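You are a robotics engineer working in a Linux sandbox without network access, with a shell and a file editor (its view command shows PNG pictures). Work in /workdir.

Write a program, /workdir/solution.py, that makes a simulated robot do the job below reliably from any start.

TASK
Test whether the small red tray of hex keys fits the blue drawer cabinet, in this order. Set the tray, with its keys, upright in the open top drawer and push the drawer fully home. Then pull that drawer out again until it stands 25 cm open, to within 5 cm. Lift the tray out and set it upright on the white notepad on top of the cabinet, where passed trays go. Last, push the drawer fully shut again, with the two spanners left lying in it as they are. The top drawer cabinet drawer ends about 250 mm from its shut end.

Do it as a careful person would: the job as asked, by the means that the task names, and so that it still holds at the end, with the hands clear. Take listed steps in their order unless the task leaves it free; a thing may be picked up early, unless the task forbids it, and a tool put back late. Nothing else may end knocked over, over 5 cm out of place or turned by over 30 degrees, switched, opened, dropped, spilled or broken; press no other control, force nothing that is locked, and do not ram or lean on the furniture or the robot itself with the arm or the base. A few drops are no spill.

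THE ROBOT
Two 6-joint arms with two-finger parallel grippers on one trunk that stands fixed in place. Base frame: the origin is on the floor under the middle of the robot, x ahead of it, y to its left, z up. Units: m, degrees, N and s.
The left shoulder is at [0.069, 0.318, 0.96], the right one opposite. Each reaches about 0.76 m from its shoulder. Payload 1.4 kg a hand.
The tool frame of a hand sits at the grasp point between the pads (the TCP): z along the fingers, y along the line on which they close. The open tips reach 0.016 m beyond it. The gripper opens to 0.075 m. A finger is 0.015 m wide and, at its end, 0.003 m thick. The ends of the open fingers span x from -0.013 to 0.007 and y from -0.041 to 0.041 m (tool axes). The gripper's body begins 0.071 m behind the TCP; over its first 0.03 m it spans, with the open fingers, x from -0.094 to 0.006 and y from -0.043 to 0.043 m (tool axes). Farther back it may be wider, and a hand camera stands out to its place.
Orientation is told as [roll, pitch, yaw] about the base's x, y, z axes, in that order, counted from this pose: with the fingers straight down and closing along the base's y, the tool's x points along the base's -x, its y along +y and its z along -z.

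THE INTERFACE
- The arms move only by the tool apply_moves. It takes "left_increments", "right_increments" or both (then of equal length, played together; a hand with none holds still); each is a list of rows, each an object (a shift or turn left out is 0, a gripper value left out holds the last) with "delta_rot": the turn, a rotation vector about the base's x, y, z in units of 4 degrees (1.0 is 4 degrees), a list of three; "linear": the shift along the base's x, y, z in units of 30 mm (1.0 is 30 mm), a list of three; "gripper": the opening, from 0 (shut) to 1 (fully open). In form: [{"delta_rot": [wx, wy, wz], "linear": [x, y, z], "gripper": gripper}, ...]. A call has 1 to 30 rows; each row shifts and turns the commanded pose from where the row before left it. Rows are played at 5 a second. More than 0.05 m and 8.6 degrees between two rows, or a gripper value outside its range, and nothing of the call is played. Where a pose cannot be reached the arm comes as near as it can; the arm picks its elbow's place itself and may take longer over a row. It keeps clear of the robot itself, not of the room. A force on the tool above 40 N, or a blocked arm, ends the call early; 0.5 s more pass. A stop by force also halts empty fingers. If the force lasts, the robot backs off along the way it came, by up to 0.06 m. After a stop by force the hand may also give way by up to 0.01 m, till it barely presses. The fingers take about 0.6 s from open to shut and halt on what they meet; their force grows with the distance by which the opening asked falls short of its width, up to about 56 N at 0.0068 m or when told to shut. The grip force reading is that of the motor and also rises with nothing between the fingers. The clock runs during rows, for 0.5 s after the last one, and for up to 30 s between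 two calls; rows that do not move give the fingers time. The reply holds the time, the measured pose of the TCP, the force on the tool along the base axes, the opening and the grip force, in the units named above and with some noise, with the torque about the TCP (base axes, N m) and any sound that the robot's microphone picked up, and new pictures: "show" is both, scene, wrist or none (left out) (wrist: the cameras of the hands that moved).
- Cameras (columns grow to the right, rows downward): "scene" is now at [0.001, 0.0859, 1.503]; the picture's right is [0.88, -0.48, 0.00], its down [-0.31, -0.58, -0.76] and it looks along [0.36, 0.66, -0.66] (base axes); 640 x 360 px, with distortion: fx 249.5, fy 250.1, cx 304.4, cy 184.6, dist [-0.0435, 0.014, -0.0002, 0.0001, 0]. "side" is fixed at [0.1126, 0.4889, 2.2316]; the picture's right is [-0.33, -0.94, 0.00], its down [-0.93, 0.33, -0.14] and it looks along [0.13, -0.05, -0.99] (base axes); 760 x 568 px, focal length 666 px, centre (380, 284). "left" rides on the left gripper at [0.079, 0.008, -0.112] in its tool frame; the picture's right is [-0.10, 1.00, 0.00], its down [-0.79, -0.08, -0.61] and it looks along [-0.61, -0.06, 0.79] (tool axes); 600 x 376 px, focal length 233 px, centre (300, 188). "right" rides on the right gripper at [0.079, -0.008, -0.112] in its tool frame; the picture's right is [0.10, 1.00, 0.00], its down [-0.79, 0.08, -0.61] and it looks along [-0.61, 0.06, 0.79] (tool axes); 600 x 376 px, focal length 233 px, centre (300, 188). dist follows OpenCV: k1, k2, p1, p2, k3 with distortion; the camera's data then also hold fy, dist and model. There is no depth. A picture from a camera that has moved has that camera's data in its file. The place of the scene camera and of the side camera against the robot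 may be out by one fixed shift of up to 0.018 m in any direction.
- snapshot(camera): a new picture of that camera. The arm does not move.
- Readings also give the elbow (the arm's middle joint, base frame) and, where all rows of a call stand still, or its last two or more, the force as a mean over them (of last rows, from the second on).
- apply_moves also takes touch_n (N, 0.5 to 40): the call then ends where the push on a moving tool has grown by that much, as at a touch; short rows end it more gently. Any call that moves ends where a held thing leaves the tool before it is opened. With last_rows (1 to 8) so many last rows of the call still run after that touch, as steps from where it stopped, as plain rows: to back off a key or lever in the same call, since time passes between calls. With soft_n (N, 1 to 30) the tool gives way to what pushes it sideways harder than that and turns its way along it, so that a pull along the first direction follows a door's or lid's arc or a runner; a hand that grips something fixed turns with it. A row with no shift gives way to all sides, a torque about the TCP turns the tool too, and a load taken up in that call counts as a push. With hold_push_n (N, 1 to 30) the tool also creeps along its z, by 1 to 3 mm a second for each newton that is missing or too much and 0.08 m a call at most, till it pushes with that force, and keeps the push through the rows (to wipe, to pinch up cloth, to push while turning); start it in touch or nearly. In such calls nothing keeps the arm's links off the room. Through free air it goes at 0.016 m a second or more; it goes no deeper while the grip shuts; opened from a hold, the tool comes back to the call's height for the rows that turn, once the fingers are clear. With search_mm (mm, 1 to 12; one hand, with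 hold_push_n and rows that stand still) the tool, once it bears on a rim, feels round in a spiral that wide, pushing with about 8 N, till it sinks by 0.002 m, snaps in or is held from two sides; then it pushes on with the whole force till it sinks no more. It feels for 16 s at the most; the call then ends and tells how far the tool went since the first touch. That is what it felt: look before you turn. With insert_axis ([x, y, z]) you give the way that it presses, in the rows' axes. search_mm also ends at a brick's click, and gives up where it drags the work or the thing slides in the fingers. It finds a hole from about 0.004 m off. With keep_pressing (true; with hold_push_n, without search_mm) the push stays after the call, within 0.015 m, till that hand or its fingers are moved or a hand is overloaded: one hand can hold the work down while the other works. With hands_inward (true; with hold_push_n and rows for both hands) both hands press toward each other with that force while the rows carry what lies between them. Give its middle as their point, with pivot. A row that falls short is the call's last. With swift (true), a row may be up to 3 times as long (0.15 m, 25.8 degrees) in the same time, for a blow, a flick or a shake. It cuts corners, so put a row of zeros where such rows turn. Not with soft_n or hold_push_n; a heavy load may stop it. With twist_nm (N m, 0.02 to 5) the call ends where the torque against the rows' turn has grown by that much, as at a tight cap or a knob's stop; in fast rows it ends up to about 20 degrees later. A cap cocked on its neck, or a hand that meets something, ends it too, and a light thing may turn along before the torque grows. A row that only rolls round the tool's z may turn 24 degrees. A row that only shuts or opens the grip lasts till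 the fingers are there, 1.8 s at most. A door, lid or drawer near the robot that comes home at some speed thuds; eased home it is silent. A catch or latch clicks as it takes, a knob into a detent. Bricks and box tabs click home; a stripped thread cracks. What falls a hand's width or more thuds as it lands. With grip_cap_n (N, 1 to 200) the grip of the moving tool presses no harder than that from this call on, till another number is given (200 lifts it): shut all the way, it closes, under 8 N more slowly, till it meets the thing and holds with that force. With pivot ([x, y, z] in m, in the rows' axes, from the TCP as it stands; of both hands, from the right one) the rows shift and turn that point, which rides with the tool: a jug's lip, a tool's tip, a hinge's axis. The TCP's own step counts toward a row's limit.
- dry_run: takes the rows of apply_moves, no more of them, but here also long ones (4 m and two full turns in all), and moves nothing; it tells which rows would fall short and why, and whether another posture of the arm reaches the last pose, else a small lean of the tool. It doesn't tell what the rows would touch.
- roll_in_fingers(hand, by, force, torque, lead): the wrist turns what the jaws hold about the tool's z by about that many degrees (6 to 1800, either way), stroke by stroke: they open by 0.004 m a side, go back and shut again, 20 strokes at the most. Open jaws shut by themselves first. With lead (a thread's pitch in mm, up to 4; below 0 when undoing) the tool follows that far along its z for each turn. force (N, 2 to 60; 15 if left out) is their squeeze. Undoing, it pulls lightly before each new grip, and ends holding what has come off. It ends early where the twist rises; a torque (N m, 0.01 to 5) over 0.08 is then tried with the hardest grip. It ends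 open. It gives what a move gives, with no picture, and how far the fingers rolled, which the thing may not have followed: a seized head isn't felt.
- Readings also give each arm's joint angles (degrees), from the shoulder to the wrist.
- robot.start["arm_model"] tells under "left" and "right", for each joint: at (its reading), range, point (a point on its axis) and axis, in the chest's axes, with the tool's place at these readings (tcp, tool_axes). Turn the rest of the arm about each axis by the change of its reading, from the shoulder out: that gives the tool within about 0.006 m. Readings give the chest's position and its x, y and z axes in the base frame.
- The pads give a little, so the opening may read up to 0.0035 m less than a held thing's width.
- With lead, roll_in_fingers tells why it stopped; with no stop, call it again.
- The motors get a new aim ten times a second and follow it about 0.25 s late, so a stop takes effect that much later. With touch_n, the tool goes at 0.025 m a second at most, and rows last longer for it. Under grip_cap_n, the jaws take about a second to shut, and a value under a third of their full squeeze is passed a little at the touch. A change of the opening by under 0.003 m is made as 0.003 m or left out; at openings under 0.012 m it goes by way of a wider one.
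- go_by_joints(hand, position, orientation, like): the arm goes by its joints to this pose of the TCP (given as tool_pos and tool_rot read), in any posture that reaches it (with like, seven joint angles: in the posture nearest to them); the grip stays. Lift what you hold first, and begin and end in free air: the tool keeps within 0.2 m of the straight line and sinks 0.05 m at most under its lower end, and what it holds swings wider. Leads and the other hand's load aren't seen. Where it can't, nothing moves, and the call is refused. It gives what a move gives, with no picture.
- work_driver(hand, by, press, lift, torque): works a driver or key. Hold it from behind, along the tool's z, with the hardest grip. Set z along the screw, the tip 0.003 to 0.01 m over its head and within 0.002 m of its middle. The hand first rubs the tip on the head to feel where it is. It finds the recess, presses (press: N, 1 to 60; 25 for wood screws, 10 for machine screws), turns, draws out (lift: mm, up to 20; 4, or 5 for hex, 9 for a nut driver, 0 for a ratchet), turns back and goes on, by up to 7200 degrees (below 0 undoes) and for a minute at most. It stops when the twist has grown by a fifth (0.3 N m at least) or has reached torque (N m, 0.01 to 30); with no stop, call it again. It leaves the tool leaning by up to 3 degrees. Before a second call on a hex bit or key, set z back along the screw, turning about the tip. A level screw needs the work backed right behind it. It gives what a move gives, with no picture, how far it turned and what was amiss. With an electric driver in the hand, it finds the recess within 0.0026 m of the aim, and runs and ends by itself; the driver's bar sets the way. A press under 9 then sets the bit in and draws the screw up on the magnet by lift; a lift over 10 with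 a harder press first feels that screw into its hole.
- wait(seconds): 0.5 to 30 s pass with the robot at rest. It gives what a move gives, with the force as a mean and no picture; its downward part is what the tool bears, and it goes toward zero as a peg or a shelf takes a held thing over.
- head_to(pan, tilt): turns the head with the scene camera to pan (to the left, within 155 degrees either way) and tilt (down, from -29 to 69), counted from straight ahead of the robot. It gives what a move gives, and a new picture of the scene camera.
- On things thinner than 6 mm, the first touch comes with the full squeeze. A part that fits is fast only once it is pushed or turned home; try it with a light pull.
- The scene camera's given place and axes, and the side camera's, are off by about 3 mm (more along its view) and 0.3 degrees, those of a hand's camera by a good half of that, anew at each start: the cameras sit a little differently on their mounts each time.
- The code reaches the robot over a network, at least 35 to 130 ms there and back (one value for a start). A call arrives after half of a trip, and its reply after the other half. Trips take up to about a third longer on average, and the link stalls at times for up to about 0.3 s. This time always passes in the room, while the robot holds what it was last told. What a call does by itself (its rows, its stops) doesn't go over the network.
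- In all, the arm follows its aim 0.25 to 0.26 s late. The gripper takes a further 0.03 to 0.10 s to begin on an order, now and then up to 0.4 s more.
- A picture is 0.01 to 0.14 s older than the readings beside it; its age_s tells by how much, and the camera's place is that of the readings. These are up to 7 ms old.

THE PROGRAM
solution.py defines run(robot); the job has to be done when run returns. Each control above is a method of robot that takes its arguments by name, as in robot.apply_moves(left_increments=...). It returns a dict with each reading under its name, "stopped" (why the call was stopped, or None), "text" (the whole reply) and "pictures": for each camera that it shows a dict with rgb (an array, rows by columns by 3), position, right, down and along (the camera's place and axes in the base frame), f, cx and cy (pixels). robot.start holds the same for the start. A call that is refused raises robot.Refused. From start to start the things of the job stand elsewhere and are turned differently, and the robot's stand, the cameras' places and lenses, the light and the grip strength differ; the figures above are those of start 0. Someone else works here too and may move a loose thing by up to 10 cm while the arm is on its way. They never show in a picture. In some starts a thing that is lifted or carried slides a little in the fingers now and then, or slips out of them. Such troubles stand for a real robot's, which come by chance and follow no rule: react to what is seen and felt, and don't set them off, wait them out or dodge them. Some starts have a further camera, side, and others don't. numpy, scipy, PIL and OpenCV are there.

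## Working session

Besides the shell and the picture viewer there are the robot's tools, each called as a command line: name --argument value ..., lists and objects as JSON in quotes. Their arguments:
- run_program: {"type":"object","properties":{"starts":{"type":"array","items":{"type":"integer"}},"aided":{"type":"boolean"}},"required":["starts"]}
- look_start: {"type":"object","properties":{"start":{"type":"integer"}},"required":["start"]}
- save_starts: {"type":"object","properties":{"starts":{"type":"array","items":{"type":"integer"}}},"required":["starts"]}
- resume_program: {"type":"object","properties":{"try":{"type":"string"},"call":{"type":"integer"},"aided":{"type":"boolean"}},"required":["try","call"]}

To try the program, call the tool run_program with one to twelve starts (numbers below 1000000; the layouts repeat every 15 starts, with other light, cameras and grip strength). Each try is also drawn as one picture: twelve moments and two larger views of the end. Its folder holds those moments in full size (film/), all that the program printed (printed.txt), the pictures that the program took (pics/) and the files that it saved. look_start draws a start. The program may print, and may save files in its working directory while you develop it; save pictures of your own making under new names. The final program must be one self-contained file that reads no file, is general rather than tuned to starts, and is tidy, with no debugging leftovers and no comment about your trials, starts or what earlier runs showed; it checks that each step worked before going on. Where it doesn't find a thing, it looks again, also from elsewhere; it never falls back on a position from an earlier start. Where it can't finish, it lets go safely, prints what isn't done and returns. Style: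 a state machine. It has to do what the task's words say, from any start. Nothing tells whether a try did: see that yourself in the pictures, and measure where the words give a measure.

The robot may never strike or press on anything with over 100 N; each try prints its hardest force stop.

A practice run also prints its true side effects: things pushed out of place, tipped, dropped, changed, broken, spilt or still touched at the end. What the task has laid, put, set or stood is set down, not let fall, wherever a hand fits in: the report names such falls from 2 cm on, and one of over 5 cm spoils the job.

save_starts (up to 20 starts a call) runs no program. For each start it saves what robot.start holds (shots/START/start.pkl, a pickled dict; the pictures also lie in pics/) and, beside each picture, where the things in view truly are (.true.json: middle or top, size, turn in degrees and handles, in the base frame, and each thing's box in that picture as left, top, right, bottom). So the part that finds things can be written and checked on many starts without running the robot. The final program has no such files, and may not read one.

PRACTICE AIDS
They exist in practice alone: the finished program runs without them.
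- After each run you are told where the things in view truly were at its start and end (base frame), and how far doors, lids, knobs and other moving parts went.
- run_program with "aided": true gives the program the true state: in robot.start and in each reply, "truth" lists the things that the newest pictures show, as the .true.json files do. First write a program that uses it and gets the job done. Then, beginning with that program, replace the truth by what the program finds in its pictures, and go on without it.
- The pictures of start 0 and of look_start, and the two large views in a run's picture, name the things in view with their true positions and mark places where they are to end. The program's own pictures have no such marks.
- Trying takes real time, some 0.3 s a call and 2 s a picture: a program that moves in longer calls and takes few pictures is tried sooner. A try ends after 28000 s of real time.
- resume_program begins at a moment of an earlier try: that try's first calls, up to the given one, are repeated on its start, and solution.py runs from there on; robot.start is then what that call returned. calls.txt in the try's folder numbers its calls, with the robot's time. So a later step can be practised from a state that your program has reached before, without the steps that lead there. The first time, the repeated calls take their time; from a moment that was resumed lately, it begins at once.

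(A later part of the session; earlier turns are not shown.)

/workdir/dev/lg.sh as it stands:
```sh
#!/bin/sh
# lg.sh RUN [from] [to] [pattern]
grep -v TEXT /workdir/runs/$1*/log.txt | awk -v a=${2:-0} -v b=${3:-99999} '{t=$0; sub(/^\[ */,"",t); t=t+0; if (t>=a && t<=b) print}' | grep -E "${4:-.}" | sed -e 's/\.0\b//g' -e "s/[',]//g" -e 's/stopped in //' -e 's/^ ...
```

run_program --starts '[2,4,5,6,7,8,10,11,12,14,15,16]' --aided true

```text
start 2: the program ran to its end; ended at 272 s after 95 calls; force stops 0; side effects: none; picture: runs/012_start2/film.png
truly, at the start (base frame, m): hex key tray middle [0.519, -0.385, 0.969], turned -135.0 degrees; top drawer cabinet drawer inside top [0.608, -0.113, 0.837], turned -135.0 degrees; top drawer cabinet drawer middle [0.541, -0.046, 0.863], slid to 0.2499 (shut 0.0, open 0.375); notepad middle [0.697, -0.243, 0.964], turned 101.0 degrees; 6 mm hex key middle [0.514, -0.384, 0.967], turned -135.0 degrees; 5 mm hex key middle [0.525, -0.385, 0.966], turned -135.0 degrees; 4 mm hex key middle [0.535, -0.387, 0.966], turned -135.0 degrees; paint brush middle [0.368, -0.509, 0.868], turned -45.0 degrees; adjustable spanner middle [0.567, 0.026, 0.845], turned -147.0 degrees; blank flange middle [0.269, -0.58, 0.871], turned -135.0 degrees; spanner middle [0.643, -0.141, 0.841], turned -103.0 degrees; grease tin middle [0.141, -0.636, 0.877], turned -135.0 degrees; second drawer cabinet drawer middle [0.718, -0.223, 0.755], slid to 0.0 (shut 0.0, open 0.375)
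truly, at the end (base frame, m): hex key tray middle [0.699, -0.245, 0.977], turned -170.0 degrees; top drawer cabinet drawer inside top [0.784, -0.289, 0.837], turned -135.0 degrees; top drawer cabinet drawer middle [0.718, -0.223, 0.863], slid to -0.0 (shut 0.0, open 0.375); notepad middle [0.697, -0.243, 0.964], turned 101.0 degrees; blank flange middle [0.269, -0.58, 0.871], turned -135.0 degrees; paint brush middle [0.368, -0.509, 0.868], turned -45.0 degrees; grease tin middle [0.141, -0.636, 0.877], turned -135.0 degrees; bronze bush middle [0.064, -0.742, 0.87], turned -135.0 degrees; bronze bush middle [0.106, -0.785, 0.87], turned -135.0 degrees
truly, parts that move: top drawer cabinet drawer slides from 0 (shut) to 375 (open) mm: 249.9 at the start, -0 to 251.8 on the way, -0 at the end; second drawer cabinet drawer slides from 0 (shut) to 375 (open) mm: 0 at the start, 0 to 0 on the way, 0 at the end; third drawer cabinet drawer slides from 0 (shut) to 375 (open) mm: 0 at the start, 0 to 0 on the way, 0 at the end; fourth drawer cabinet drawer slides from 0 (shut) to 375 (open) mm: 0 at the start, 0 to 0 on the way, 0 at the end
Done: the tray fits the drawer and stands on the notepad, and the drawer is shut.
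{'FOLD': 1, 'LOOK': 6, 'STOW': 1, 'PUSH': 2, 'PULL': 1, 'PASS': 1, 'NUDGE': 0, 'DONE': 0} cpu 46

start 4: the program did not end by itself; ended at 62 s after 26 calls; force stops 0; side effects: hex key tray was dragged, not carried; picture: runs/012_start4/film.png
truly, at the start (base frame, m): hex key tray middle [0.638, -0.433, 0.969], turned -135.0 degrees; top drawer cabinet drawer inside top [0.643, -0.077, 0.837], turned -135.0 degrees; top drawer cabinet drawer middle [0.577, -0.011, 0.863], slid to 0.25 (shut 0.0, open 0.375); notepad middle [0.772, -0.332, 0.964], turned -37.0 degrees; paint brush middle [0.403, -0.474, 0.868], turned -45.0 degrees; blank flange middle [0.304, -0.544, 0.871], turned -135.0 degrees; adjustable spanner middle [0.603, 0.062, 0.845], turned -147.0 degrees; grease tin middle [0.177, -0.601, 0.877], turned -135.0 degrees; 6 mm hex key middle [0.633, -0.432, 0.967], turned -135.0 degrees; 5 mm hex key middle [0.644, -0.433, 0.966], turned -135.0 degrees; 4 mm hex key middle [0.654, -0.435, 0.966], turned -135.0 degrees; spanner middle [0.678, -0.105, 0.841], turned -103.0 degrees
truly, at the end (base frame, m): hex key tray middle [0.615, -0.396, 0.969], turned -150.0 degrees; top drawer cabinet drawer inside top [0.643, -0.077, 0.837], turned -135.0 degrees; top drawer cabinet drawer middle [0.577, -0.011, 0.863], slid to 0.25 (shut 0.0, open 0.375); notepad middle [0.772, -0.332, 0.964], turned -37.0 degrees; blank flange middle [0.304, -0.544, 0.871], turned -135.0 degrees; grease tin middle [0.177, -0.601, 0.877], turned -135.0 degrees; paint brush middle [0.403, -0.474, 0.868], turned -45.0 degrees; bronze bush middle [0.099, -0.707, 0.87], turned -135.0 degrees; bronze bush middle [0.141, -0.75, 0.87], turned -135.0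 degrees; 6 mm hex key middle [0.61, -0.395, 0.967], turned -150.0 degrees; 5 mm hex key middle [0.619, -0.399, 0.966], turned -150.0 degrees
truly, parts that move: top drawer cabinet drawer slides from 0 (shut) to 375 (open) mm: 250 at the start, 250 to 250 on the way, 250 at the end; second drawer cabinet drawer slides from 0 (shut) to 375 (open) mm: 0 at the start, 0 to 0 on the way, 0 at the end

start 5: the program ran to its end; ended at 322 s after 115 calls; force stops 0; side effects: none; picture: runs/012_start5/film.png
truly, at the start (base frame, m): hex key tray middle [0.568, -0.271, 0.969], turned -135.0 degrees; top drawer cabinet drawer inside top [0.643, -0.077, 0.837], turned -135.0 degrees; top drawer cabinet drawer middle [0.577, -0.011, 0.863], slid to 0.25 (shut 0.0, open 0.375); notepad middle [0.769, -0.152, 0.964], turned -167.0 degrees; paint brush middle [0.403, -0.474, 0.868], turned -45.0 degrees; blank flange middle [0.304, -0.544, 0.871], turned -135.0 degrees; 6 mm hex key middle [0.563, -0.27, 0.967], turned -135.0 degrees; 5 mm hex key middle [0.574, -0.272, 0.966], turned -135.0 degrees; 4 mm hex key middle [0.584, -0.273, 0.966], turned -135.0 degrees; adjustable spanner middle [0.603, 0.062, 0.845], turned -147.0 degrees; spanner middle [0.678, -0.105, 0.841], turned -103.0 degrees; bronze bush middle [0.057, -0.665, 0.87], turned -135.0 degrees
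truly, at the end (base frame, m): hex key tray middle [0.769, -0.148, 0.977], turned -162.0 degrees; top drawer cabinet drawer inside top [0.82, -0.254, 0.837], turned -135.0 degrees; top drawer cabinet drawer middle [0.753, -0.188, 0.863], slid to -0.0 (shut 0.0, open 0.375); notepad middle [0.77, -0.152, 0.964], turned -167.0 degrees; grease tin middle [0.177, -0.601, 0.877], turned -135.0 degrees; blank flange middle [0.304, -0.544, 0.871], turned -135.0 degrees; paint brush middle [0.403, -0.474, 0.868], turned -45.0 degrees; bronze bush middle [0.057, -0.665, 0.87], turned -135.0 degrees; bronze bush middle [0.099, -0.707, 0.87], turned -135.0 degrees; bronze bush middle [0.141, -0.75, 0.87], turned -135.0 degrees
truly, parts that move: top drawer cabinet drawer slides from 0 (shut) to 375 (open) mm: 250 at the start, -0 to 254.2 on the way, -0 at the end; second drawer cabinet drawer slides from 0 (shut) to 375 (open) mm: 0 at the start, 0 to 0 on the way, 0 at the end; third drawer cabinet drawer slides from 0 (shut) to 375 (open) mm: 0 at the start, 0 to 0 on the way, 0 at the end; fourth drawer cabinet drawer slides from 0 (shut) to 375 (open) mm: 0 at the start, 0 to 0 on the way, 0 at the end
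Done: the tray fits the drawer and stands on the notepad, and the drawer is shut.
{'FOLD': 1, 'LOOK': 7, 'STOW': 1, 'PUSH': 2, 'PULL': 1, 'PASS': 1, 'NUDGE': 1, 'DONE': 0} cpu 49

start 6: the program ran to its end; ended at 323 s after 120 calls; force stops 0; side effects: none; picture: runs/012_start6/film.png
truly, at the start (base frame, m): hex key tray middle [0.557, -0.423, 0.969], turned -135.0 degrees; top drawer cabinet drawer inside top [0.643, -0.148, 0.837], turned -135.0 degrees; top drawer cabinet drawer middle [0.577, -0.082, 0.863], slid to 0.25 (shut 0.0, open 0.375); notepad middle [0.82, -0.29, 0.964], turned -60.0 degrees; blank flange middle [0.304, -0.615, 0.871], turned -135.0 degrees; grease tin middle [0.177, -0.672, 0.877], turned -135.0 degrees; paint brush middle [0.403, -0.544, 0.868], turned -45.0 degrees; bronze bush middle [0.057, -0.735, 0.87], turned -135.0 degrees; bronze bush middle [0.099, -0.778, 0.87], turned -135.0 degrees; bronze bush middle [0.141, -0.82, 0.87], turned -135.0 degrees; 6 mm hex key middle [0.553, -0.422, 0.967], turned -135.0 degrees; 5 mm hex key middle [0.563, -0.424, 0.966], turned -135.0 degrees; 4 mm hex key middle [0.573, -0.425, 0.966], turned -135.0 degrees; adjustable spanner middle [0.603, -0.009, 0.845], turned -147.0 degrees; measuring jug middle [0.361, -0.884, 0.932], turned 65.0 degrees; oil can middle [0.523, -0.792, 0.953], turned -125.0 degrees
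truly, at the end (base frame, m): hex key tray middle [0.822, -0.29, 0.977], turned -178.0 degrees; top drawer cabinet drawer middle [0.753, -0.258, 0.863], slid to -0.0 (shut 0.0, open 0.375); notepad middle [0.82, -0.29, 0.964], turned -60.0 degrees; blank flange middle [0.304, -0.615, 0.871], turned -135.0 degrees; grease tin middle [0.177, -0.672, 0.877], turned -135.0 degrees; paint brush middle [0.403, -0.544, 0.868], turned -45.0 degrees; bronze bush middle [0.057, -0.735, 0.87], turned -135.0 degrees; bronze bush middle [0.099, -0.778, 0.87], turned -135.0 degrees; bronze bush middle [0.141, -0.82, 0.87], turned -135.0 degrees
truly, parts that move: top drawer cabinet drawer slides from 0 (shut) to 375 (open) mm: 250 at the start, -0 to 253.5 on the way, -0 at the end; second drawer cabinet drawer slides from 0 (shut) to 375 (open) mm: 0 at the start, 0 to 0 on the way, 0 at the end; third drawer cabinet drawer slides from 0 (shut) to 375 (open) mm: 0 at the start, 0 to 0 on the way, 0 at the end; fourth drawer cabinet drawer slides from 0 (shut) to 375 (open) mm: 0 at the start, 0 to 0 on the way, 0 at the end
Done: the tray fits the drawer and stands on the notepad, and the drawer is shut.
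{'FOLD': 1, 'LOOK': 7, 'STOW': 1, 'PUSH': 2, 'PULL': 1, 'PASS': 1, 'NUDGE': 1, 'DONE': 0} cpu 49

start 7: the program ran to its end; ended at 268 s after 97 calls; force stops 0; side effects: none; picture: runs/012_start7/film.png
truly, at the start (base frame, m): hex key tray middle [0.631, -0.426, 0.969], turned -135.0 degrees; top drawer cabinet drawer inside top [0.713, -0.148, 0.837], turned -135.0 degrees; top drawer cabinet drawer middle [0.647, -0.082, 0.863], slid to 0.25 (shut 0.0, open 0.375); notepad middle [0.782, -0.256, 0.964], turned 54.0 degrees; paint brush middle [0.474, -0.544, 0.868], turned -45.0 degrees; blank flange middle [0.375, -0.615, 0.871], turned -135.0 degrees; 6 mm hex key middle [0.627, -0.426, 0.967], turned -135.0 degrees; 5 mm hex key middle [0.637, -0.427, 0.966], turned -135.0 degrees; 4 mm hex key middle [0.647, -0.429, 0.966], turned -135.0 degrees; grease tin middle [0.247, -0.672, 0.877], turned -135.0 degrees; adjustable spanner middle [0.673, -0.009, 0.845], turned -147.0 degrees
truly, at the end (base frame, m): hex key tray middle [0.639, -0.139, 0.846], turned -145.0 degrees; top drawer cabinet drawer inside top [0.709, -0.143, 0.837], turned -135.0 degrees; top drawer cabinet drawer middle [0.643, -0.077, 0.863], slid to 0.2568 (shut 0.0, open 0.375); notepad middle [0.855, -0.284, 0.964], turned 54.0 degrees; grease tin middle [0.247, -0.672, 0.877], turned -135.0 degrees; blank flange middle [0.375, -0.615, 0.871], turned -135.0 degrees; bronze bush middle [0.127, -0.735, 0.87], turned -135.0 degrees; paint brush middle [0.474, -0.544, 0.868], turned -45.0 degrees; bronze bush middle [0.17, -0.778, 0.87], turned -135.0 degrees; bronze bush middle [0.212, -0.82, 0.87], turned -135.0 degrees
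truly, parts that move: top drawer cabinet drawer slides from 0 (shut) to 375 (open) mm: 250 at the start, 0.3 to 256.8 on the way, 256.8 at the end; second drawer cabinet drawer slides from 0 (shut) to 375 (open) mm: 0 at the start, 0 to 0 on the way, 0 at the end; third drawer cabinet drawer slides from 0 (shut) to 375 (open) mm: 0 at the start, 0 to 0 on the way, 0 at the end; fourth drawer cabinet drawer slides from 0 (shut) to 375 (open) mm: 0 at the start, 0 to 0 on the way, 0 at the end
While trying to set the tray on the notepad: the tray is out of reach.
While trying to set the tray on the notepad: the tray is out of reach.
While trying to set the tray on the notepad: the tray is out of reach.
While trying to set the tray on the notepad: the tray is out of reach.
While trying to set the tray on the notepad: the tray is out of reach.
While trying to set the tray on the notepad: the tray is out of reach.
While trying to set the tray on the notepad: the tray is out of reach.
Not done: could not set the tray on the notepad, so the job ends there.
{'FOLD': 1, 'LOOK': 12, 'STOW': 2, 'PUSH': 1, 'PULL': 1, 'PASS': 8, 'NUDGE': 0, 'DONE': 0} cpu 60

start 8: the program did not end by itself; ended at 22 s after 8 calls; force stops 0; side effects: none; picture: runs/012_start8/film.png
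truly, at the start (base frame, m): hex key tray middle [0.549, -0.29, 0.969], turned -135.0 degrees; top drawer cabinet drawer inside top [0.643, -0.077, 0.837], turned -135.0 degrees; top drawer cabinet drawer middle [0.577, -0.011, 0.863], slid to 0.25 (shut 0.0, open 0.375); notepad middle [0.725, -0.286, 0.964], turned -42.0 degrees; paint brush middle [0.403, -0.474, 0.868], turned -45.0 degrees; 6 mm hex key middle [0.544, -0.289, 0.967], turned -135.0 degrees; blank flange middle [0.304, -0.544, 0.871], turned -135.0 degrees; 5 mm hex key middle [0.554, -0.291, 0.966], turned -135.0 degrees; 4 mm hex key middle [0.565, -0.292, 0.966], turned -135.0 degrees; adjustable spanner middle [0.603, 0.062, 0.845], turned -147.0 degrees; grease tin middle [0.177, -0.601, 0.877], turned -135.0 degrees; spanner middle [0.678, -0.105, 0.841], turned -103.0 degrees; bronze bush middle [0.057, -0.665, 0.87], turned -135.0 degrees
truly, at the end (base frame, m): hex key tray middle [0.549, -0.29, 0.969], turned -135.0 degrees; top drawer cabinet drawer inside top [0.643, -0.077, 0.837], turned -135.0 degrees; top drawer cabinet drawer middle [0.577, -0.011, 0.863], slid to 0.25 (shut 0.0, open 0.375); notepad middle [0.725, -0.286, 0.964], turned -42.0 degrees; grease tin middle [0.177, -0.601, 0.877], turned -135.0 degrees; blank flange middle [0.304, -0.544, 0.871], turned -135.0 degrees; paint brush middle [0.403, -0.474, 0.868], turned -45.0 degrees; bronze bush middle [0.057, -0.665, 0.87], turned -135.0 degrees; bronze bush middle [0.099, -0.707, 0.87], turned -135.0 degrees; bronze bush middle [0.141, -0.75, 0.87], turned -135.0 degrees; 6 mm hex key middle [0.544, -0.289, 0.967], turned -135.0 degrees; 5 mm hex key middle [0.554, -0.291, 0.966], turned -135.0 degrees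; 4 mm hex key middle [0.565, -0.292, 0.966], turned -135.0 degrees
truly, parts that move: top drawer cabinet drawer slides from 0 (shut) to 375 (open) mm: 250 at the start, 250 to 250 on the way, 250 at the end

start 10: the program ran to its end; ended at 276 s after 94 calls; force stops 0; side effects: none; picture: runs/012_start10/film.png
truly, at the start (base frame, m): hex key tray middle [0.569, -0.364, 0.969], turned -135.0 degrees; top drawer cabinet drawer inside top [0.643, -0.077, 0.837], turned -135.0 degrees; top drawer cabinet drawer middle [0.577, -0.011, 0.863], slid to 0.25 (shut 0.0, open 0.375); notepad middle [0.707, -0.376, 0.964], turned -43.0 degrees; paint brush middle [0.403, -0.474, 0.868], turned -45.0 degrees; blank flange middle [0.304, -0.544, 0.871], turned -135.0 degrees; 6 mm hex key middle [0.565, -0.363, 0.967], turned -135.0 degrees; 5 mm hex key middle [0.575, -0.365, 0.966], turned -135.0 degrees; 4 mm hex key middle [0.585, -0.366, 0.966], turned -135.0 degrees; adjustable spanner middle [0.603, 0.062, 0.845], turned -147.0 degrees; grease tin middle [0.177, -0.601, 0.877], turned -135.0 degrees; spanner middle [0.678, -0.105, 0.841], turned -103.0 degrees; bronze bush middle [0.057, -0.665, 0.87], turned -135.0 degrees
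truly, at the end (base frame, m): hex key tray middle [0.711, -0.379, 0.977], turned -177.0 degrees; top drawer cabinet drawer inside top [0.82, -0.254, 0.837], turned -135.0 degrees; top drawer cabinet drawer middle [0.753, -0.188, 0.863], slid to -0.0 (shut 0.0, open 0.375); notepad middle [0.707, -0.376, 0.964], turned -43.0 degrees; blank flange middle [0.304, -0.544, 0.871], turned -135.0 degrees; grease tin middle [0.177, -0.601, 0.877], turned -135.0 degrees; paint brush middle [0.403, -0.474, 0.868], turned -45.0 degrees; bronze bush middle [0.057, -0.665, 0.87], turned -135.0 degrees; bronze bush middle [0.099, -0.707, 0.87], turned -135.0 degrees; bronze bush middle [0.141, -0.75, 0.87], turned -135.0 degrees
truly, parts that move: top drawer cabinet drawer slides from 0 (shut) to 375 (open) mm: 250 at the start, -0 to 253.2 on the way, -0 at the end; second drawer cabinet drawer slides from 0 (shut) to 375 (open) mm: 0 at the start, 0 to 0 on the way, 0 at the end; third drawer cabinet drawer slides from 0 (shut) to 375 (open) mm: 0 at the start, 0 to 0 on the way, 0 at the end; fourth drawer cabinet drawer slides from 0 (shut) to 375 (open) mm: 0 at the start, 0 to 0 on the way, 0 at the end
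Done: the tray fits the drawer and stands on the notepad, and the drawer is shut.
{'FOLD': 1, 'LOOK': 6, 'STOW': 1, 'PUSH': 2, 'PULL': 1, 'PASS': 1, 'NUDGE': 0, 'DONE': 0} cpu 44

start 11: the program ran to its end; ended at 397 s after 146 calls; force stops 0; side effects: none; picture: runs/012_start11/film.png
truly, at the start (base frame, m): hex key tray middle [0.607, -0.402, 0.969], turned -135.0 degrees; top drawer cabinet drawer inside top [0.643, -0.077, 0.837], turned -135.0 degrees; top drawer cabinet drawer middle [0.577, -0.011, 0.863], slid to 0.25 (shut 0.0, open 0.375); notepad middle [0.74, -0.467, 0.964], turned -138.0 degrees; paint brush middle [0.403, -0.474, 0.868], turned -45.0 degrees; blank flange middle [0.304, -0.544, 0.871], turned -135.0 degrees; 6 mm hex key middle [0.603, -0.402, 0.967], turned -135.0 degrees; adjustable spanner middle [0.603, 0.062, 0.845], turned -147.0 degrees; 5 mm hex key middle [0.613, -0.403, 0.966], turned -135.0 degrees; 4 mm hex key middle [0.623, -0.404, 0.966], turned -135.0 degrees; spanner middle [0.678, -0.105, 0.841], turned -103.0 degrees; bronze bush middle [0.057, -0.665, 0.87], turned -135.0 degrees
truly, at the end (base frame, m): hex key tray middle [0.737, -0.464, 0.977], turned 167.0 degrees; top drawer cabinet drawer inside top [0.82, -0.254, 0.837], turned -135.0 degrees; top drawer cabinet drawer middle [0.753, -0.188, 0.863], slid to -0.0 (shut 0.0, open 0.375); notepad middle [0.74, -0.467, 0.964], turned -138.0 degrees; blank flange middle [0.304, -0.544, 0.871], turned -135.0 degrees; grease tin middle [0.177, -0.601, 0.877], turned -135.0 degrees; paint brush middle [0.403, -0.474, 0.868], turned -45.0 degrees; bronze bush middle [0.057, -0.665, 0.87], turned -135.0 degrees; bronze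 bush middle [0.099, -0.707, 0.87], turned -135.0 degrees; bronze bush middle [0.141, -0.75, 0.87], turned -135.0 degrees
truly, parts that move: top drawer cabinet drawer slides from 0 (shut) to 375 (open) mm: 250 at the start, -0 to 253.3 on the way, -0 at the end; second drawer cabinet drawer slides from 0 (shut) to 375 (open) mm: 0 at the start, 0 to 0 on the way, 0 at the end; third drawer cabinet drawer slides from 0 (shut) to 375 (open) mm: 0 at the start, 0 to 0 on the way, 0 at the end; fourth drawer cabinet drawer slides from 0 (shut) to 375 (open) mm: 0 at the start, 0 to 0 on the way, 0 at the end
While trying to set the tray in the drawer: the hand's camera does not show the tray as expected.
While trying to find the cabinet, the tray and the notepad: the pad and the tray cannot be seen.
Done: the tray fits the drawer and stands on the notepad, and the drawer is shut.
{'FOLD': 1, 'LOOK': 9, 'STOW': 2, 'PUSH': 2, 'PULL': 1, 'PASS': 1, 'NUDGE': 1, 'DONE': 0} cpu 80

start 12: the program ran to its end; ended at 333 s after 121 calls; force stops 0; side effects: none; picture: runs/012_start12/film.png
truly, at the start (base frame, m): hex key tray middle [0.578, -0.443, 0.969], turned -135.0 degrees; top drawer cabinet drawer inside top [0.643, -0.148, 0.837], turned -135.0 degrees; top drawer cabinet drawer middle [0.577, -0.082, 0.863], slid to 0.25 (shut 0.0, open 0.375); notepad middle [0.774, -0.402, 0.964], turned -104.0 degrees; blank flange middle [0.304, -0.615, 0.871], turned -135.0 degrees; grease tin middle [0.177, -0.672, 0.877], turned -135.0 degrees; paint brush middle [0.403, -0.544, 0.868], turned -45.0 degrees; bronze bush middle [0.057, -0.735, 0.87], turned -135.0 degrees; bronze bush middle [0.099, -0.778, 0.87], turned -135.0 degrees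; bronze bush middle [0.141, -0.82, 0.87], turned -135.0 degrees; 6 mm hex key middle [0.573, -0.443, 0.967], turned -135.0 degrees; adjustable spanner middle [0.603, -0.009, 0.845], turned -147.0 degrees; 5 mm hex key middle [0.583, -0.444, 0.966], turned -135.0 degrees; 4 mm hex key middle [0.594, -0.445, 0.966], turned -135.0 degrees; measuring jug middle [0.361, -0.884, 0.932], turned 65.0 degrees; oil can middle [0.523, -0.792, 0.953], turned -125.0 degrees
truly, at the end (base frame, m): hex key tray middle [0.767, -0.399, 0.977], turned 175.0 degrees; top drawer cabinet drawer middle [0.753, -0.258, 0.863], slid to 0.0001 (shut 0.0, open 0.375); notepad middle [0.774, -0.402, 0.964], turned -104.0 degrees; blank flange middle [0.304, -0.615, 0.871], turned -135.0 degrees; paint brush middle [0.403, -0.544, 0.868], turned -45.0 degrees; grease tin middle [0.177, -0.672, 0.877], turned -135.0 degrees; bronze bush middle [0.057, -0.735, 0.87], turned -135.0 degrees; bronze bush middle [0.099, -0.778, 0.87], turned -135.0 degrees
truly, parts that move: top drawer cabinet drawer slides from 0 (shut) to 375 (open) mm: 250 at the start, -0 to 254.1 on the way, 0.1 at the end; second drawer cabinet drawer slides from 0 (shut) to 375 (open) mm: 0 at the start, 0 to 0 on the way, 0 at the end; third drawer cabinet drawer slides from 0 (shut) to 375 (open) mm: 0 at the start, 0 to 0 on the way, 0 at the end; fourth drawer cabinet drawer slides from 0 (shut) to 375 (open) mm: 0 at the start, 0 to 0 on the way, 0 at the end
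Done: the tray fits the drawer and stands on the notepad, and the drawer is shut.
{'FOLD': 1, 'LOOK': 8, 'STOW': 2, 'PUSH': 2, 'PULL': 1, 'PASS': 1, 'NUDGE': 1, 'DONE': 0} cpu 58

start 14: the program ran to its end; ended at 529 s after 177 calls; force stops 0; side effects: none; picture: runs/012_start14/film.png
truly, at the start (base frame, m): hex key tray middle [0.598, -0.393, 0.969], turned -135.0 degrees; top drawer cabinet drawer inside top [0.643, -0.077, 0.837], turned -135.0 degrees; top drawer cabinet drawer middle [0.577, -0.011, 0.863], slid to 0.25 (shut 0.0, open 0.375); notepad middle [0.786, -0.423, 0.964], turned -48.0 degrees; paint brush middle [0.403, -0.474, 0.868], turned -45.0 degrees; blank flange middle [0.304, -0.544, 0.871], turned -135.0 degrees; 6 mm hex key middle [0.594, -0.392, 0.967], turned -135.0 degrees; 5 mm hex key middle [0.604, -0.394, 0.966], turned -135.0 degrees; adjustable spanner middle [0.603, 0.062, 0.845], turned -147.0 degrees; 4 mm hex key middle [0.614, -0.395, 0.966], turned -135.0 degrees; grease tin middle [0.177, -0.601, 0.877], turned -135.0 degrees; spanner middle [0.678, -0.105, 0.841], turned -103.0 degrees; bronze bush middle [0.057, -0.665, 0.87], turned -135.0 degrees
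truly, at the end (base frame, m): hex key tray middle [0.78, -0.419, 0.977], turned 176.0 degrees; top drawer cabinet drawer inside top [0.82, -0.254, 0.837], turned -135.0 degrees; top drawer cabinet drawer middle [0.753, -0.188, 0.863], slid to -0.0 (shut 0.0, open 0.375); notepad middle [0.786, -0.423, 0.964], turned -49.0 degrees; grease tin middle [0.177, -0.601, 0.877], turned -135.0 degrees; blank flange middle [0.304, -0.544, 0.871], turned -135.0 degrees; bronze bush middle [0.057, -0.665, 0.87], turned -135.0 degrees; paint brush middle [0.403, -0.474, 0.868], turned -45.0 degrees; bronze bush middle [0.099, -0.707, 0.87], turned -135.0 degrees; bronze bush middle [0.141, -0.75, 0.87], turned -135.0 degrees
truly, parts that move: top drawer cabinet drawer slides from 0 (shut) to 375 (open) mm: 250 at the start, 0 to 256.2 on the way, -0 at the end; second drawer cabinet drawer slides from 0 (shut) to 375 (open) mm: 0 at the start, 0 to 0 on the way, 0 at the end; third drawer cabinet drawer slides from 0 (shut) to 375 (open) mm: 0 at the start, 0 to 0 on the way, 0 at the end; fourth drawer cabinet drawer slides from 0 (shut) to 375 (open) mm: 0 at the start, 0 to 0 on the way, 0 at the end
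While trying to set the tray in the drawer: the hand's camera does not show the tray as expected.
While trying to set the tray in the drawer: the hand's camera does not show the tray as expected.
While trying to set the tray in the drawer: the hand's camera does not show the tray as expected.
While trying to set the tray in the drawer: the hand's camera does not show the tray as expected.
While trying to set the tray in the drawer: the hand's camera does not show the tray as expected.
While trying to set the tray in the drawer: the right arm was stopped: stopped in row 11 (right hand): the held thing left the tool; the commanded pose is now the measured one.
Done: the tray fits the drawer and stands on the notepad, and the drawer is shut.
{'FOLD': 1, 'LOOK': 13, 'STOW': 7, 'PUSH': 2, 'PULL': 1, 'PASS': 1, 'NUDGE': 1, 'DONE': 0} cpu 128

start 15: the program ran to its end; ended at 434 s after 128 calls; force stops 0; side effects: none; picture: runs/012_start15/film.png
truly, at the start (base frame, m): hex key tray middle [0.434, 0.687, 0.969], turned -45.0 degrees; top drawer cabinet drawer inside top [0.218, 0.784, 0.837], turned -45.0 degrees; top drawer cabinet drawer middle [0.152, 0.718, 0.863], slid to 0.25 (shut 0.0, open 0.375); notepad middle [0.301, 0.895, 0.964], turned -91.0 degrees; adjustable spanner middle [0.079, 0.744, 0.845], turned -57.0 degrees; spanner middle [0.247, 0.82, 0.841], turned -13.0 degrees; 6 mm hex key middle [0.433, 0.683, 0.967], turned -45.0 degrees; 5 mm hex key middle [0.435, 0.693, 0.966], turned -45.0 degrees; 4 mm hex key middle [0.436, 0.703, 0.966], turned -45.0 degrees; second drawer cabinet drawer middle [0.329, 0.895, 0.755], slid to 0.0 (shut 0.0, open 0.375); third drawer cabinet drawer middle [0.329, 0.895, 0.647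], slid to 0.0 (shut 0.0, open 0.375); paint brush middle [0.615, 0.544, 0.868], turned 45.0 degrees
truly, at the end (base frame, m): hex key tray middle [0.301, 0.9, 0.977], turned 53.0 degrees; top drawer cabinet drawer middle [0.329, 0.895, 0.863], slid to -0.0 (shut 0.0, open 0.375); notepad middle [0.301, 0.895, 0.964], turned -91.0 degrees
truly, parts that move: top drawer cabinet drawer slides from 0 (shut) to 375 (open) mm: 250 at the start, -0 to 258.1 on the way, -0 at the end; second drawer cabinet drawer slides from 0 (shut) to 375 (open) mm: 0 at the start, 0 to 0 on the way, 0 at the end; third drawer cabinet drawer slides from 0 (shut) to 375 (open) mm: 0 at the start, 0 to 0 on the way, 0 at the end; fourth drawer cabinet drawer slides from 0 (shut) to 375 (open) mm: 0 at the start, 0 to 0 on the way, 0 at the end
Done: the tray fits the drawer and stands on the notepad, and the drawer is shut.
{'FOLD': 1, 'LOOK': 7, 'STOW': 2, 'PUSH': 2, 'PULL': 1, 'PASS': 1, 'NUDGE': 0, 'DONE': 0} cpu 54

start 16: the program ran to its end; ended at 324 s after 118 calls; force stops 0; side effects: none; picture: runs/012_start16/film.png
truly, at the start (base frame, m): hex key tray middle [0.579, -0.374, 0.969], turned -135.0 degrees; top drawer cabinet drawer inside top [0.643, -0.077, 0.837], turned -135.0 degrees; top drawer cabinet drawer middle [0.577, -0.011, 0.863], slid to 0.25 (shut 0.0, open 0.375); notepad middle [0.774, -0.262, 0.964], turned -170.0 degrees; paint brush middle [0.403, -0.474, 0.868], turned -45.0 degrees; blank flange middle [0.304, -0.544, 0.871], turned -135.0 degrees; 6 mm hex key middle [0.575, -0.373, 0.967], turned -135.0 degrees; 5 mm hex key middle [0.585, -0.375, 0.966], turned -135.0 degrees; 4 mm hex key middle [0.595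, -0.376, 0.966], turned -135.0 degrees; adjustable spanner middle [0.603, 0.062, 0.845], turned -147.0 degrees; grease tin middle [0.177, -0.601, 0.877], turned -135.0 degrees; spanner middle [0.678, -0.105, 0.841], turned -103.0 degrees; bronze bush middle [0.057, -0.665, 0.87], turned -135.0 degrees
truly, at the end (base frame, m): hex key tray middle [0.772, -0.26, 0.977], turned -173.0 degrees; top drawer cabinet drawer inside top [0.82, -0.254, 0.837], turned -135.0 degrees; top drawer cabinet drawer middle [0.753, -0.188, 0.863], slid to -0.0 (shut 0.0, open 0.375); notepad middle [0.774, -0.262, 0.964], turned -170.0 degrees; grease tin middle [0.177, -0.601, 0.877], turned -135.0 degrees; blank flange middle [0.304, -0.544, 0.871], turned -135.0 degrees; paint brush middle [0.403, -0.474, 0.868], turned -45.0 degrees; bronze bush middle [0.057, -0.665, 0.87], turned -135.0 degrees; bronze bush middle [0.099, -0.707, 0.87], turned -135.0 degrees; bronze bush middle [0.141, -0.75, 0.87], turned -135.0 degrees
truly, parts that move: top drawer cabinet drawer slides from 0 (shut) to 375 (open) mm: 250 at the start, -0 to 252.8 on the way, -0 at the end; second drawer cabinet drawer slides from 0 (shut) to 375 (open) mm: 0 at the start, 0 to 0 on the way, 0 at the end; third drawer cabinet drawer slides from 0 (shut) to 375 (open) mm: 0 at the start, 0 to 0 on the way, 0 at the end; fourth drawer cabinet drawer slides from 0 (shut) to 375 (open) mm: 0 at the start, 0 to 0 on the way, 0 at the end
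Done: the tray fits the drawer and stands on the notepad, and the drawer is shut.
{'FOLD': 1, 'LOOK': 7, 'STOW': 1, 'PUSH': 2, 'PULL': 1, 'PASS': 1, 'NUDGE': 1, 'DONE': 0} cpu 48
```

```bash
cd /workdir; for s in 4 8; do echo "== $s"; ls runs/012_start$s | head -20; cat runs/012_start$s/printed.txt | tail -20; tail -4 runs/012_start$s/log.txt | cut -c1-250; tail -2 runs/012_start$s/calls.txt | cut -c1-200; done; free -g; nproc
```

```text
== 4
calls.txt
film
film.png
fit001.pkl
fit002.pkl
fit003.pkl
fit004.pkl
fit005.pkl
fit006.pkl
fit007.pkl
fit008.pkl
fit009.pkl
fit010.pkl
fit011.pkl
fit012.pkl
fit013.pkl
log.txt
ov005.png
ov006.png
ov007.png
[  56.0] >> look 
[  61.0]     #25 r n22 tip [555.9, -124.6, 1059.5] lag [-0.3, -2.2, -2.7] F [-1.5, 0.2, 2.0] gap 0.0177 q [-40.0, -45.0, 115.0, 70.0, 0.0, 0.0]  
[  62.1]   fit013 S ['tray'] {'cab': 0.99, 'dra': 0.98, 'pad': 1.0, 'tra': 1.0} tray [246.0, 177.9, 960.0] y165 t0.0 err[1.0, 1.0, -0.0] 0 T0 | pad [88.4, 245.3, 960.0] y98 t0.0 err[-1.0, 3.0, 0.0] -0 T0 | open 249.8 (250.0) 
[  62.1] >> stow tray [246.0, 177.9, 960.0] y165 t0.0 err[1.0, 1.0, -0.0] 0 T0 | pad [88.4, 245.3, 960.0] y98 t0.0 err[-1.0, 3.0, 0.0] -0 T0 | open 249.8 (250.0)
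25 61.0 s apply_moves
26 62.1 s head_to
== 8
calls.txt
film
film.png
fit001.pkl
fit002.pkl
fit003.pkl
fit004.pkl
fit005.pkl
log.txt
ov005.png
pics
printed.txt
solution.py
[  16.7] >> look 
[  20.9]     #7 r n3 tip [597.3, -113.7, 1057.5] lag [-0.4, 2.1, 3.8] F [-2.3, 0.2, -4.5] gap 0.0749 q [-50.0, -45.0, 115.0, 70.0, -0.0, -0.0]  
[  21.9]   fit005 S ['tray'] {'cab': 0.99, 'dra': 0.96, 'pad': 1.0, 'tra': 1.0} tray [216.9, 54.7, 960.0] y-0 t0.0 err[-0.0, -1.0, 0.0] -0 T0 | pad [87.9, 179.3, 960.0] y93 t0.0 err[-2.0, 2.0, -0.0] -0 T0 | open 249.1 (250.0) 
[  21.9] >> stow tray [216.9, 54.7, 960.0] y-0 t0.0 err[-0.0, -1.0, 0.0] -0 T0 | pad [87.9, 179.3, 960.0] y93 t0.0 err[-2.0, 2.0, -0.0] -0 T0 | open 249.1 (250.0)
7 20.9 s apply_moves
8 21.9 s head_to
               total        used        free      shared  buff/cache   available
Mem:               3           0           3           0           0           3
Swap:              0           0           0
2
```

```bash
cd /workdir && W=230 dev/lg.sh 012_start14 0 300 'fit|TROUB|>>' | sed -e 's/ | pad .*T[0-9]* | open[^d]*/ /' | head -70; echo; W=230 dev/lg.sh 012_start11 0 140 'fit|TROUB|>>' | head -30
```

```text
[0] >> fold 
[16.8] >> look 
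[21.7] fit005 S [tray] {cab: 0.99 dra: 0.93 pad: 1 tra: 1} tray [255.5 163.6 960] y-0 t0 err[0 1 -0] -0 T0 
[21.7] >> stow tray [255.5 163.6 960] y-0 t0 err[0 1 -0] -0 T0 
[21.7] >> take 
[40.5] fit006 W [tray] {cab: 0.1 dra: 0.25 pad: 0.47 tra: 0.66} tray [255.5 163.6 960] y-0 t0 err[0 1 -0] -0 T0 dq [0 0.7 0 1.5 0 0]
[40.5] !! TROUBLE take the hands camera does not show the tray as expected
[40.5] !! TROUBLE stow the hands camera does not show the tray as expected
[40.5] >> let_go tray [255.5 163.6 960] y-0 t0 err[0 1 -0] -0 T0 
[43.5] >> look 
[50.2] fit010 S [tray] {cab: 0.99 dra: 0.94 pad: 1 tra: 1} tray [255.7 163.6 960] y-0 t0 err[0 1 -0] -0 T0 
[50.2] >> stow tray [255.7 163.6 960] y-0 t0 err[0 1 -0] -0 T0 
[50.2] >> take 
[69.1] fit011 W [tray] {cab: 0.1 dra: 0.28 pad: 0.48 tra: 0.68} tray [255.7 163.6 960] y-0 t0 err[0 1 -0] -0 T0 dq [0 0.7 0 1.5 0 0]
[69.1] !! TROUBLE take the hands camera does not show the tray as expected
[69.1] !! TROUBLE stow the hands camera does not show the tray as expected
[69.1] >> let_go tray [255.7 163.6 960] y-0 t0 err[0 1 -0] -0 T0 
[72] >> look 
[78.7] fit015 S [tray] {cab: 0.99 dra: 0.94 pad: 1 tra: 1} tray [255.5 163.6 960] y-0 t0 err[0 1 -0] -0 T0 
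[78.7] >> stow tray [255.5 163.6 960] y-0 t0 err[0 1 -0] -0 T0 
[78.7] >> take 
[98.7] fit016 W [tray] {cab: 0.11 dra: 0.28 pad: 0.5 tra: 0.69} tray [255.5 163.6 960] y-0 t0 err[0 1 -0] -0 T0 dq [0 0.7 0 1.5 0 0]
[98.7] !! TROUBLE take the hands camera does not show the tray as expected
[98.7] !! TROUBLE stow the hands camera does not show the tray as expected
[98.7] >> let_go tray [255.5 163.6 960] y-0 t0 err[0 1 -0] -0 T0 
[101.7] >> look 
[108.5] fit020 S [tray] {cab: 0.99 dra: 0.92 pad: 1 tra: 1} tray [255.5 163.7 960] y-0 t0 err[0 1 -0] -0 T0 
[108.5] >> stow tray [255.5 163.7 960] y-0 t0 err[0 1 -0] -0 T0 
[108.5] >> take 
[129.2] fit021 W [tray] {cab: 0.12 dra: 0.23 pad: 0.46 tra: 0.68} tray [255.5 163.7 960] y-0 t0 err[0 1 -0] -0 T0 dq [0 0.7 0 1.5 0 0]
[129.2] !! TROUBLE take the hands camera does not show the tray as expected
[129.2] !! TROUBLE stow the hands camera does not show the tray as expected
[129.2] >> let_go tray [255.5 163.7 960] y-0 t0 err[0 1 -0] -0 T0 
[132] >> look 
[138.8] fit025 S [tray] {cab: 0.99 dra: 0.93 pad: 1 tra: 1} tray [255.4 163.6 960] y-0 t0 err[0 1 -0] -0 T0 
[138.8] >> stow tray [255.4 163.6 960] y-0 t0 err[0 1 -0] -0 T0 
[138.8] >> take 
[158.8] fit026 W [tray] {cab: 0.11 dra: 0.26 pad: 0.46 tra: 0.68} tray [255.4 163.6 960] y-0 t0 err[0 1 -0] -0 T0 dq [0 0.7 0 1.5 0 0]
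[158.8] !! TROUBLE take the hands camera does not show the tray as expected
[158.8] !! TROUBLE stow the hands camera does not show the tray as expected
[158.8] >> let_go tray [255.4 163.6 960] y-0 t0 err[0 1 -0] -0 T0 
[161.8] >> look 
[168.5] fit030 S [tray] {cab: 0.99 dra: 0.92 pad: 1 tra: 1} tray [255.4 163.6 960] y-0 t0 err[0 1 -0] -0 T0 
[168.5] >> stow tray [255.4 163.6 960] y-0 t0 err[0 1 -0] -0 T0 
[168.5] >> take 
[189.6] fit031 W [tray] {cab: 0.13 dra: 0.22 pad: 0.48 tra: 0.71} tray [253.4 164.2 960] y0 t0 err[-2 1 0] 0 T0 dq [-0.9 0.9 0.2 -0.5 -4.2 -2.8]
[193.5] fit032 W [tray] {cab: 0.05 dra: 0.75 pad: 0.55 tra: 0.95} tray [252.9 163.9 960.2] y0 t0.1 err[-2 1 0] 0 T0 dq [-0.7 -0 0.3 0.3 -2.2 -3.3]
[199.1] fit033 W [tray] {cab: 0.04 pad: 0.5 tra: 0.99} tray [252.7 163.6 960.2] y1 t0.2 err[-3 1 0] 1 T0 dq [-0.6 -0.1 0.4 0.6 -1.8 -3.7]
[204.1] fit034 W [tray] {cab: 0.19 pad: 0.6 tra: 0.99} tray [253 161.1 960.2] y1 t0.2 err[-2 -2 0] 1 T0 dq [-0.4 -0.4 0.6 0.9 -1.5 -4]
[206.3] >> hold_over 
[208.1] fit035 W [tray] {cab: 0.56 dra: 0.84 pad: 0.67 tra: 1} tray [257.2 164.4 992.8] y1 t1 err[1 5 5] 1 T0 dq [-0.7 -1 0.6 0 -0.8 -3.8]
[208.1] >> hold_over 
[212.2] !! TROUBLE hold_over the right arm was stopped: row 11 (right hand): the held thing left the tool; the commanded pose is now the measured one
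[212.2] !! TROUBLE stow the right arm was stopped: row 11 (right hand): the held thing left the tool; the commanded pose is now the measured one
[212.2] >> let_go tray [184.5 84.6 995.4] y-3 t1.4 err[-26 -21 35] 0 T0 
[214.4] >> look 
[220.9] fit039 S [tray] {cab: 0.99 dra: 0.95 pad: 1 tra: 1} tray [211.1 106.4 960] y-3 t0 err[0 1 0] -0 T0 
[220.9] >> stow tray [211.1 106.4 960] y-3 t0 err[0 1 0] -0 T0 
[220.9] >> take 
[241.1] fit040 W [tray] {cab: 0.92 dra: 0.99 pad: 1 tra: 0.99} tray [212 109.9 960.1] y-3 t0.1 err[1 4 0] 0 T0 dq [-0.2 -2.6 3.5 -2.4 0.1 -4.2]
[243.7] fit041 W [tray] {cab: 0.96 dra: 1 pad: 1 tra: 0.99} tray [212.2 109.3 960.2] y-3 t0.1 err[1 4 0] 0 T0 dq [-0 -2.7 4 -2.9 0.3 -4]
[246.2] fit042 W [tray] {cab: 0.89 pad: 1 tra: 1} tray [213.2 107.9 960.2] y-3 t0.1 err[3 2 0] 0 T0 dq [0.1 -3 4.4 -3.1 0.5 -3.9]
[248.4] >> hold_over 
[251.2] fit043 W [tray] {cab: 1 dra: 0.99 pad: 1 tra: 1} tray [214.2 107 984.7] y-3 t0.9 err[3 2 1] 0 T1 dq [0.2 -3 4.6 -3.1 0.6 -3.7]
[251.2] >> hold_over 
[257.8] fit044 W [tray] {cab: 1 dra: 0.76 pad: 1 tra: 0.99} tray [72.3 -92.7 994.4] y-29 t0.7 err[6 1 -1] 1 T1 dq [0.8 -2 3 -2.7 0.3 -4.1]
[257.8] >> set_down 
[257.8] >> hold_over 
[262.3] fit045 W [tray] {cab: 1 dra: 0.84 tra: 1} tray [79.4 -89.2 858.6] y-31 t1.2 err[11 1 1] -0 T1 dq [0.9 -2.1 3.3 -2.6 0.7 -3.6]
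[270.9] >> look 

[0] >> fold 
[16.7] >> look 
[22.1] fit005 S [tray] {cab: 0.99 dra: 0.96 pad: 1 tra: 1} tray [254.4 176 960] y1 t0 err[-1 1 0] 1 T0 | pad [206 316.7 960] y-3 t0 err[-1 1 -0] 0 T0 | open 249.2 (250) 
[22.1] >> stow tray [254.4 176 960] y1 t0 err[-1 1 0] 1 T0 | pad [206 316.7 960] y-3 t0 err[-1 1 -0] 0 T0 | open 249.2 (250)
[22.1] >> take 
[41.1] fit006 W [tray] {cab: 0.93 dra: 1 pad: 0.81 tra: 0.21} tray [254.4 176 960] y1 t0 err[-1 1 0] 1 T0 | pad [206 316.7 960] y-3 t0 err[-1 1 -0] 0 T0 | open 249.2 (250) dq [0 0.7 0 1.5 0 0]
[41.1] !! TROUBLE take the hands camera does not show the tray as expected
[41.1] !! TROUBLE stow the hands camera does not show the tray as expected
[41.1] >> let_go tray [254.4 176 960] y1 t0 err[-1 1 0] 1 T0 | pad [206 316.7 960] y-3 t0 err[-1 1 -0] 0 T0 | open 249.2 (250)
[41.1] >> look 
[48.6] fit010 S [tray] {cab: 0.99 dra: 0.96 pad: 1 tra: 1} tray [254.6 176.7 960] y-0 t0 err[-1 1 -0] -0 T0 | pad [206.1 316.6 960] y-3 t0 err[-1 1 -0] 0 T0 | open 249.3 (250) 
[48.6] >> stow tray [254.6 176.7 960] y-0 t0 err[-1 1 -0] -0 T0 | pad [206.1 316.6 960] y-3 t0 err[-1 1 -0] 0 T0 | open 249.3 (250)
[48.6] >> take 
[67.3] fit011 W [tray] {cab: 0.16 dra: 0.26 pad: 0.33 tra: 0.91} tray [253.1 177.6 960] y2 t0.2 err[-2 2 0] 2 T0 | pad [206.1 316.2 960] y-3 t0 err[-1 1 -0] 0 T0 | open 249.2 (250) dq [-1.2 0.8 -0.1 1.1 -4.3 -0.6]
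[70.1] fit012 W [tray] {cab: 0.37 pad: 0.57 tra: 1} tray [253.3 185.4 960.2] y2 t0.3 err[-2 10 0] 2 T0 | pad [205.9 315.9 960] y-3 t0 err[-1 0 -0] 0 T0 | open 249.1 (250) dq [-1.3 0.3 -0.3 1.2 -3.1 -1.8]
[72.2] fit013 W [tray] {cab: 0.48 pad: 0.61 tra: 0.97} tray [255.5 188.4 960.2] y2 t0.3 err[0 13 0] 2 T0 | pad [205.7 316.1 960] y-3 t0 err[-1 1 -0] -0 T0 | open 249.1 (250) dq [-1.6 0.2 -0.3 1.7 -2.7 -2.2]
[74.2] fit014 W [tray] {cab: 0.64 pad: 0.51 tra: 0.97} tray [257.6 189.1 960.2] y2 t0.3 err[2 14 0] 2 T0 | pad [205.6 316.5 960] y-3 t0 err[-2 1 -0] -0 T0 | open 249.1 (250) dq [-1.7 0.2 -0.3 1.8 -2.2 -2.4]
[76.2] fit015 W [tray] {cab: 0.58 pad: 0.56 tra: 0.97} tray [260 189.6 960.2] y2 t0.4 err[5 14 0] 2 T0 | pad [205.5 316.7 960] y-3 t0 err[-2 1 -0] -0 T0 | open 249.1 (250) dq [-1.7 0 -0.1 2 -2.2 -2.4]
[78.8] fit016 W [tray] {cab: 0.81 pad: 0.76 tra: 0.99} tray [260.8 187.4 960.3] y2 t0.3 err[6 14 0] 3 T0 | pad [205.6 316.9 960] y-3 t0 err[-2 1 -0] -0 T0 | open 249.1 (250) dq [-1.2 -0 -0.4 2.1 -1 -3.1]
[82.9] fit017 W [tray] {cab: 0.83 pad: 0.84 tra: 0.99} tray [263.5 186.2 960.3] y2 t0.3 err[9 13 0] 3 T0 | pad [205.7 316.9 960] y-3 t0 err[-2 1 -0] -0 T0 | open 249.1 (250) dq [-0.8 -0.1 -0.3 2.2 -1.1 -3.2]
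[84.7] fit018 W [tray] {cab: 0.81 pad: 0.82 tra: 0.99} tray [263.9 185 960.3] y2 t0.3 err[9 12 0] 3 T0 | pad [205.7 317 960] y-3 t0 err[-1 1 -0] -0 T0 | open 249.1 (250) dq [-0.7 -0.2 -0.1 2.2 -1 -3.3]
[86.9] >> hold_over 
[88.7] fit019 W [tray] {cab: 0.79 pad: 0.66 tra: 0.98} tray [270.3 192.8 983.6] y1 t0.9 err[12 17 -4] 2 T1 | pad [205.7 317.1 960] y-3 t0 err[-2 2 -0] -0 T0 | open 249.1 (250) dq [-1.2 0.6 -0.4 1.2 -1.3 -3]
[88.7] >> hold_over 
[98.6] fit020 W [tray] {cab: 0.73 dra: 0.42 tra: 0.99} tray [46.5 -94.8 1002.9] y-9 t2.5 err[9 10 -0] 4 T3 | pad [205.6 316.4 960] y-3 t0 err[-2 1 -0] -0 T0 | open 248.9 (250) dq [-0 -0.2 -0.2 -0.1 -1.5 -1.7]
[98.6] >> set_down 
[98.6] >> hold_over 
[103.2] fit021 W [tray] {cab: 1 dra: 0.8 tra: 1} tray [58 -84.8 857.7] y-11 t1 err[13 12 -0] 2 T0 | pad [205.6 315.9 960] y-3 t0 err[-2 0 -0] -0 T0 | open 248.7 (250) dq [0.4 -0.4 0.8 -1.6 -0 -0.6]
[111.5] >> look 
[120.7] fit025 S [tray] {cab: 0.99 dra: 0.96 pad: 1 tra: 1} tray [42.2 -93.9 837] y169 t0 err[-1 1 0] -0 T0 | pad [205.9 316.7 960] y-3 t0 err[-1 1 -0] 0 T0 | open 248.9 (250) 
```

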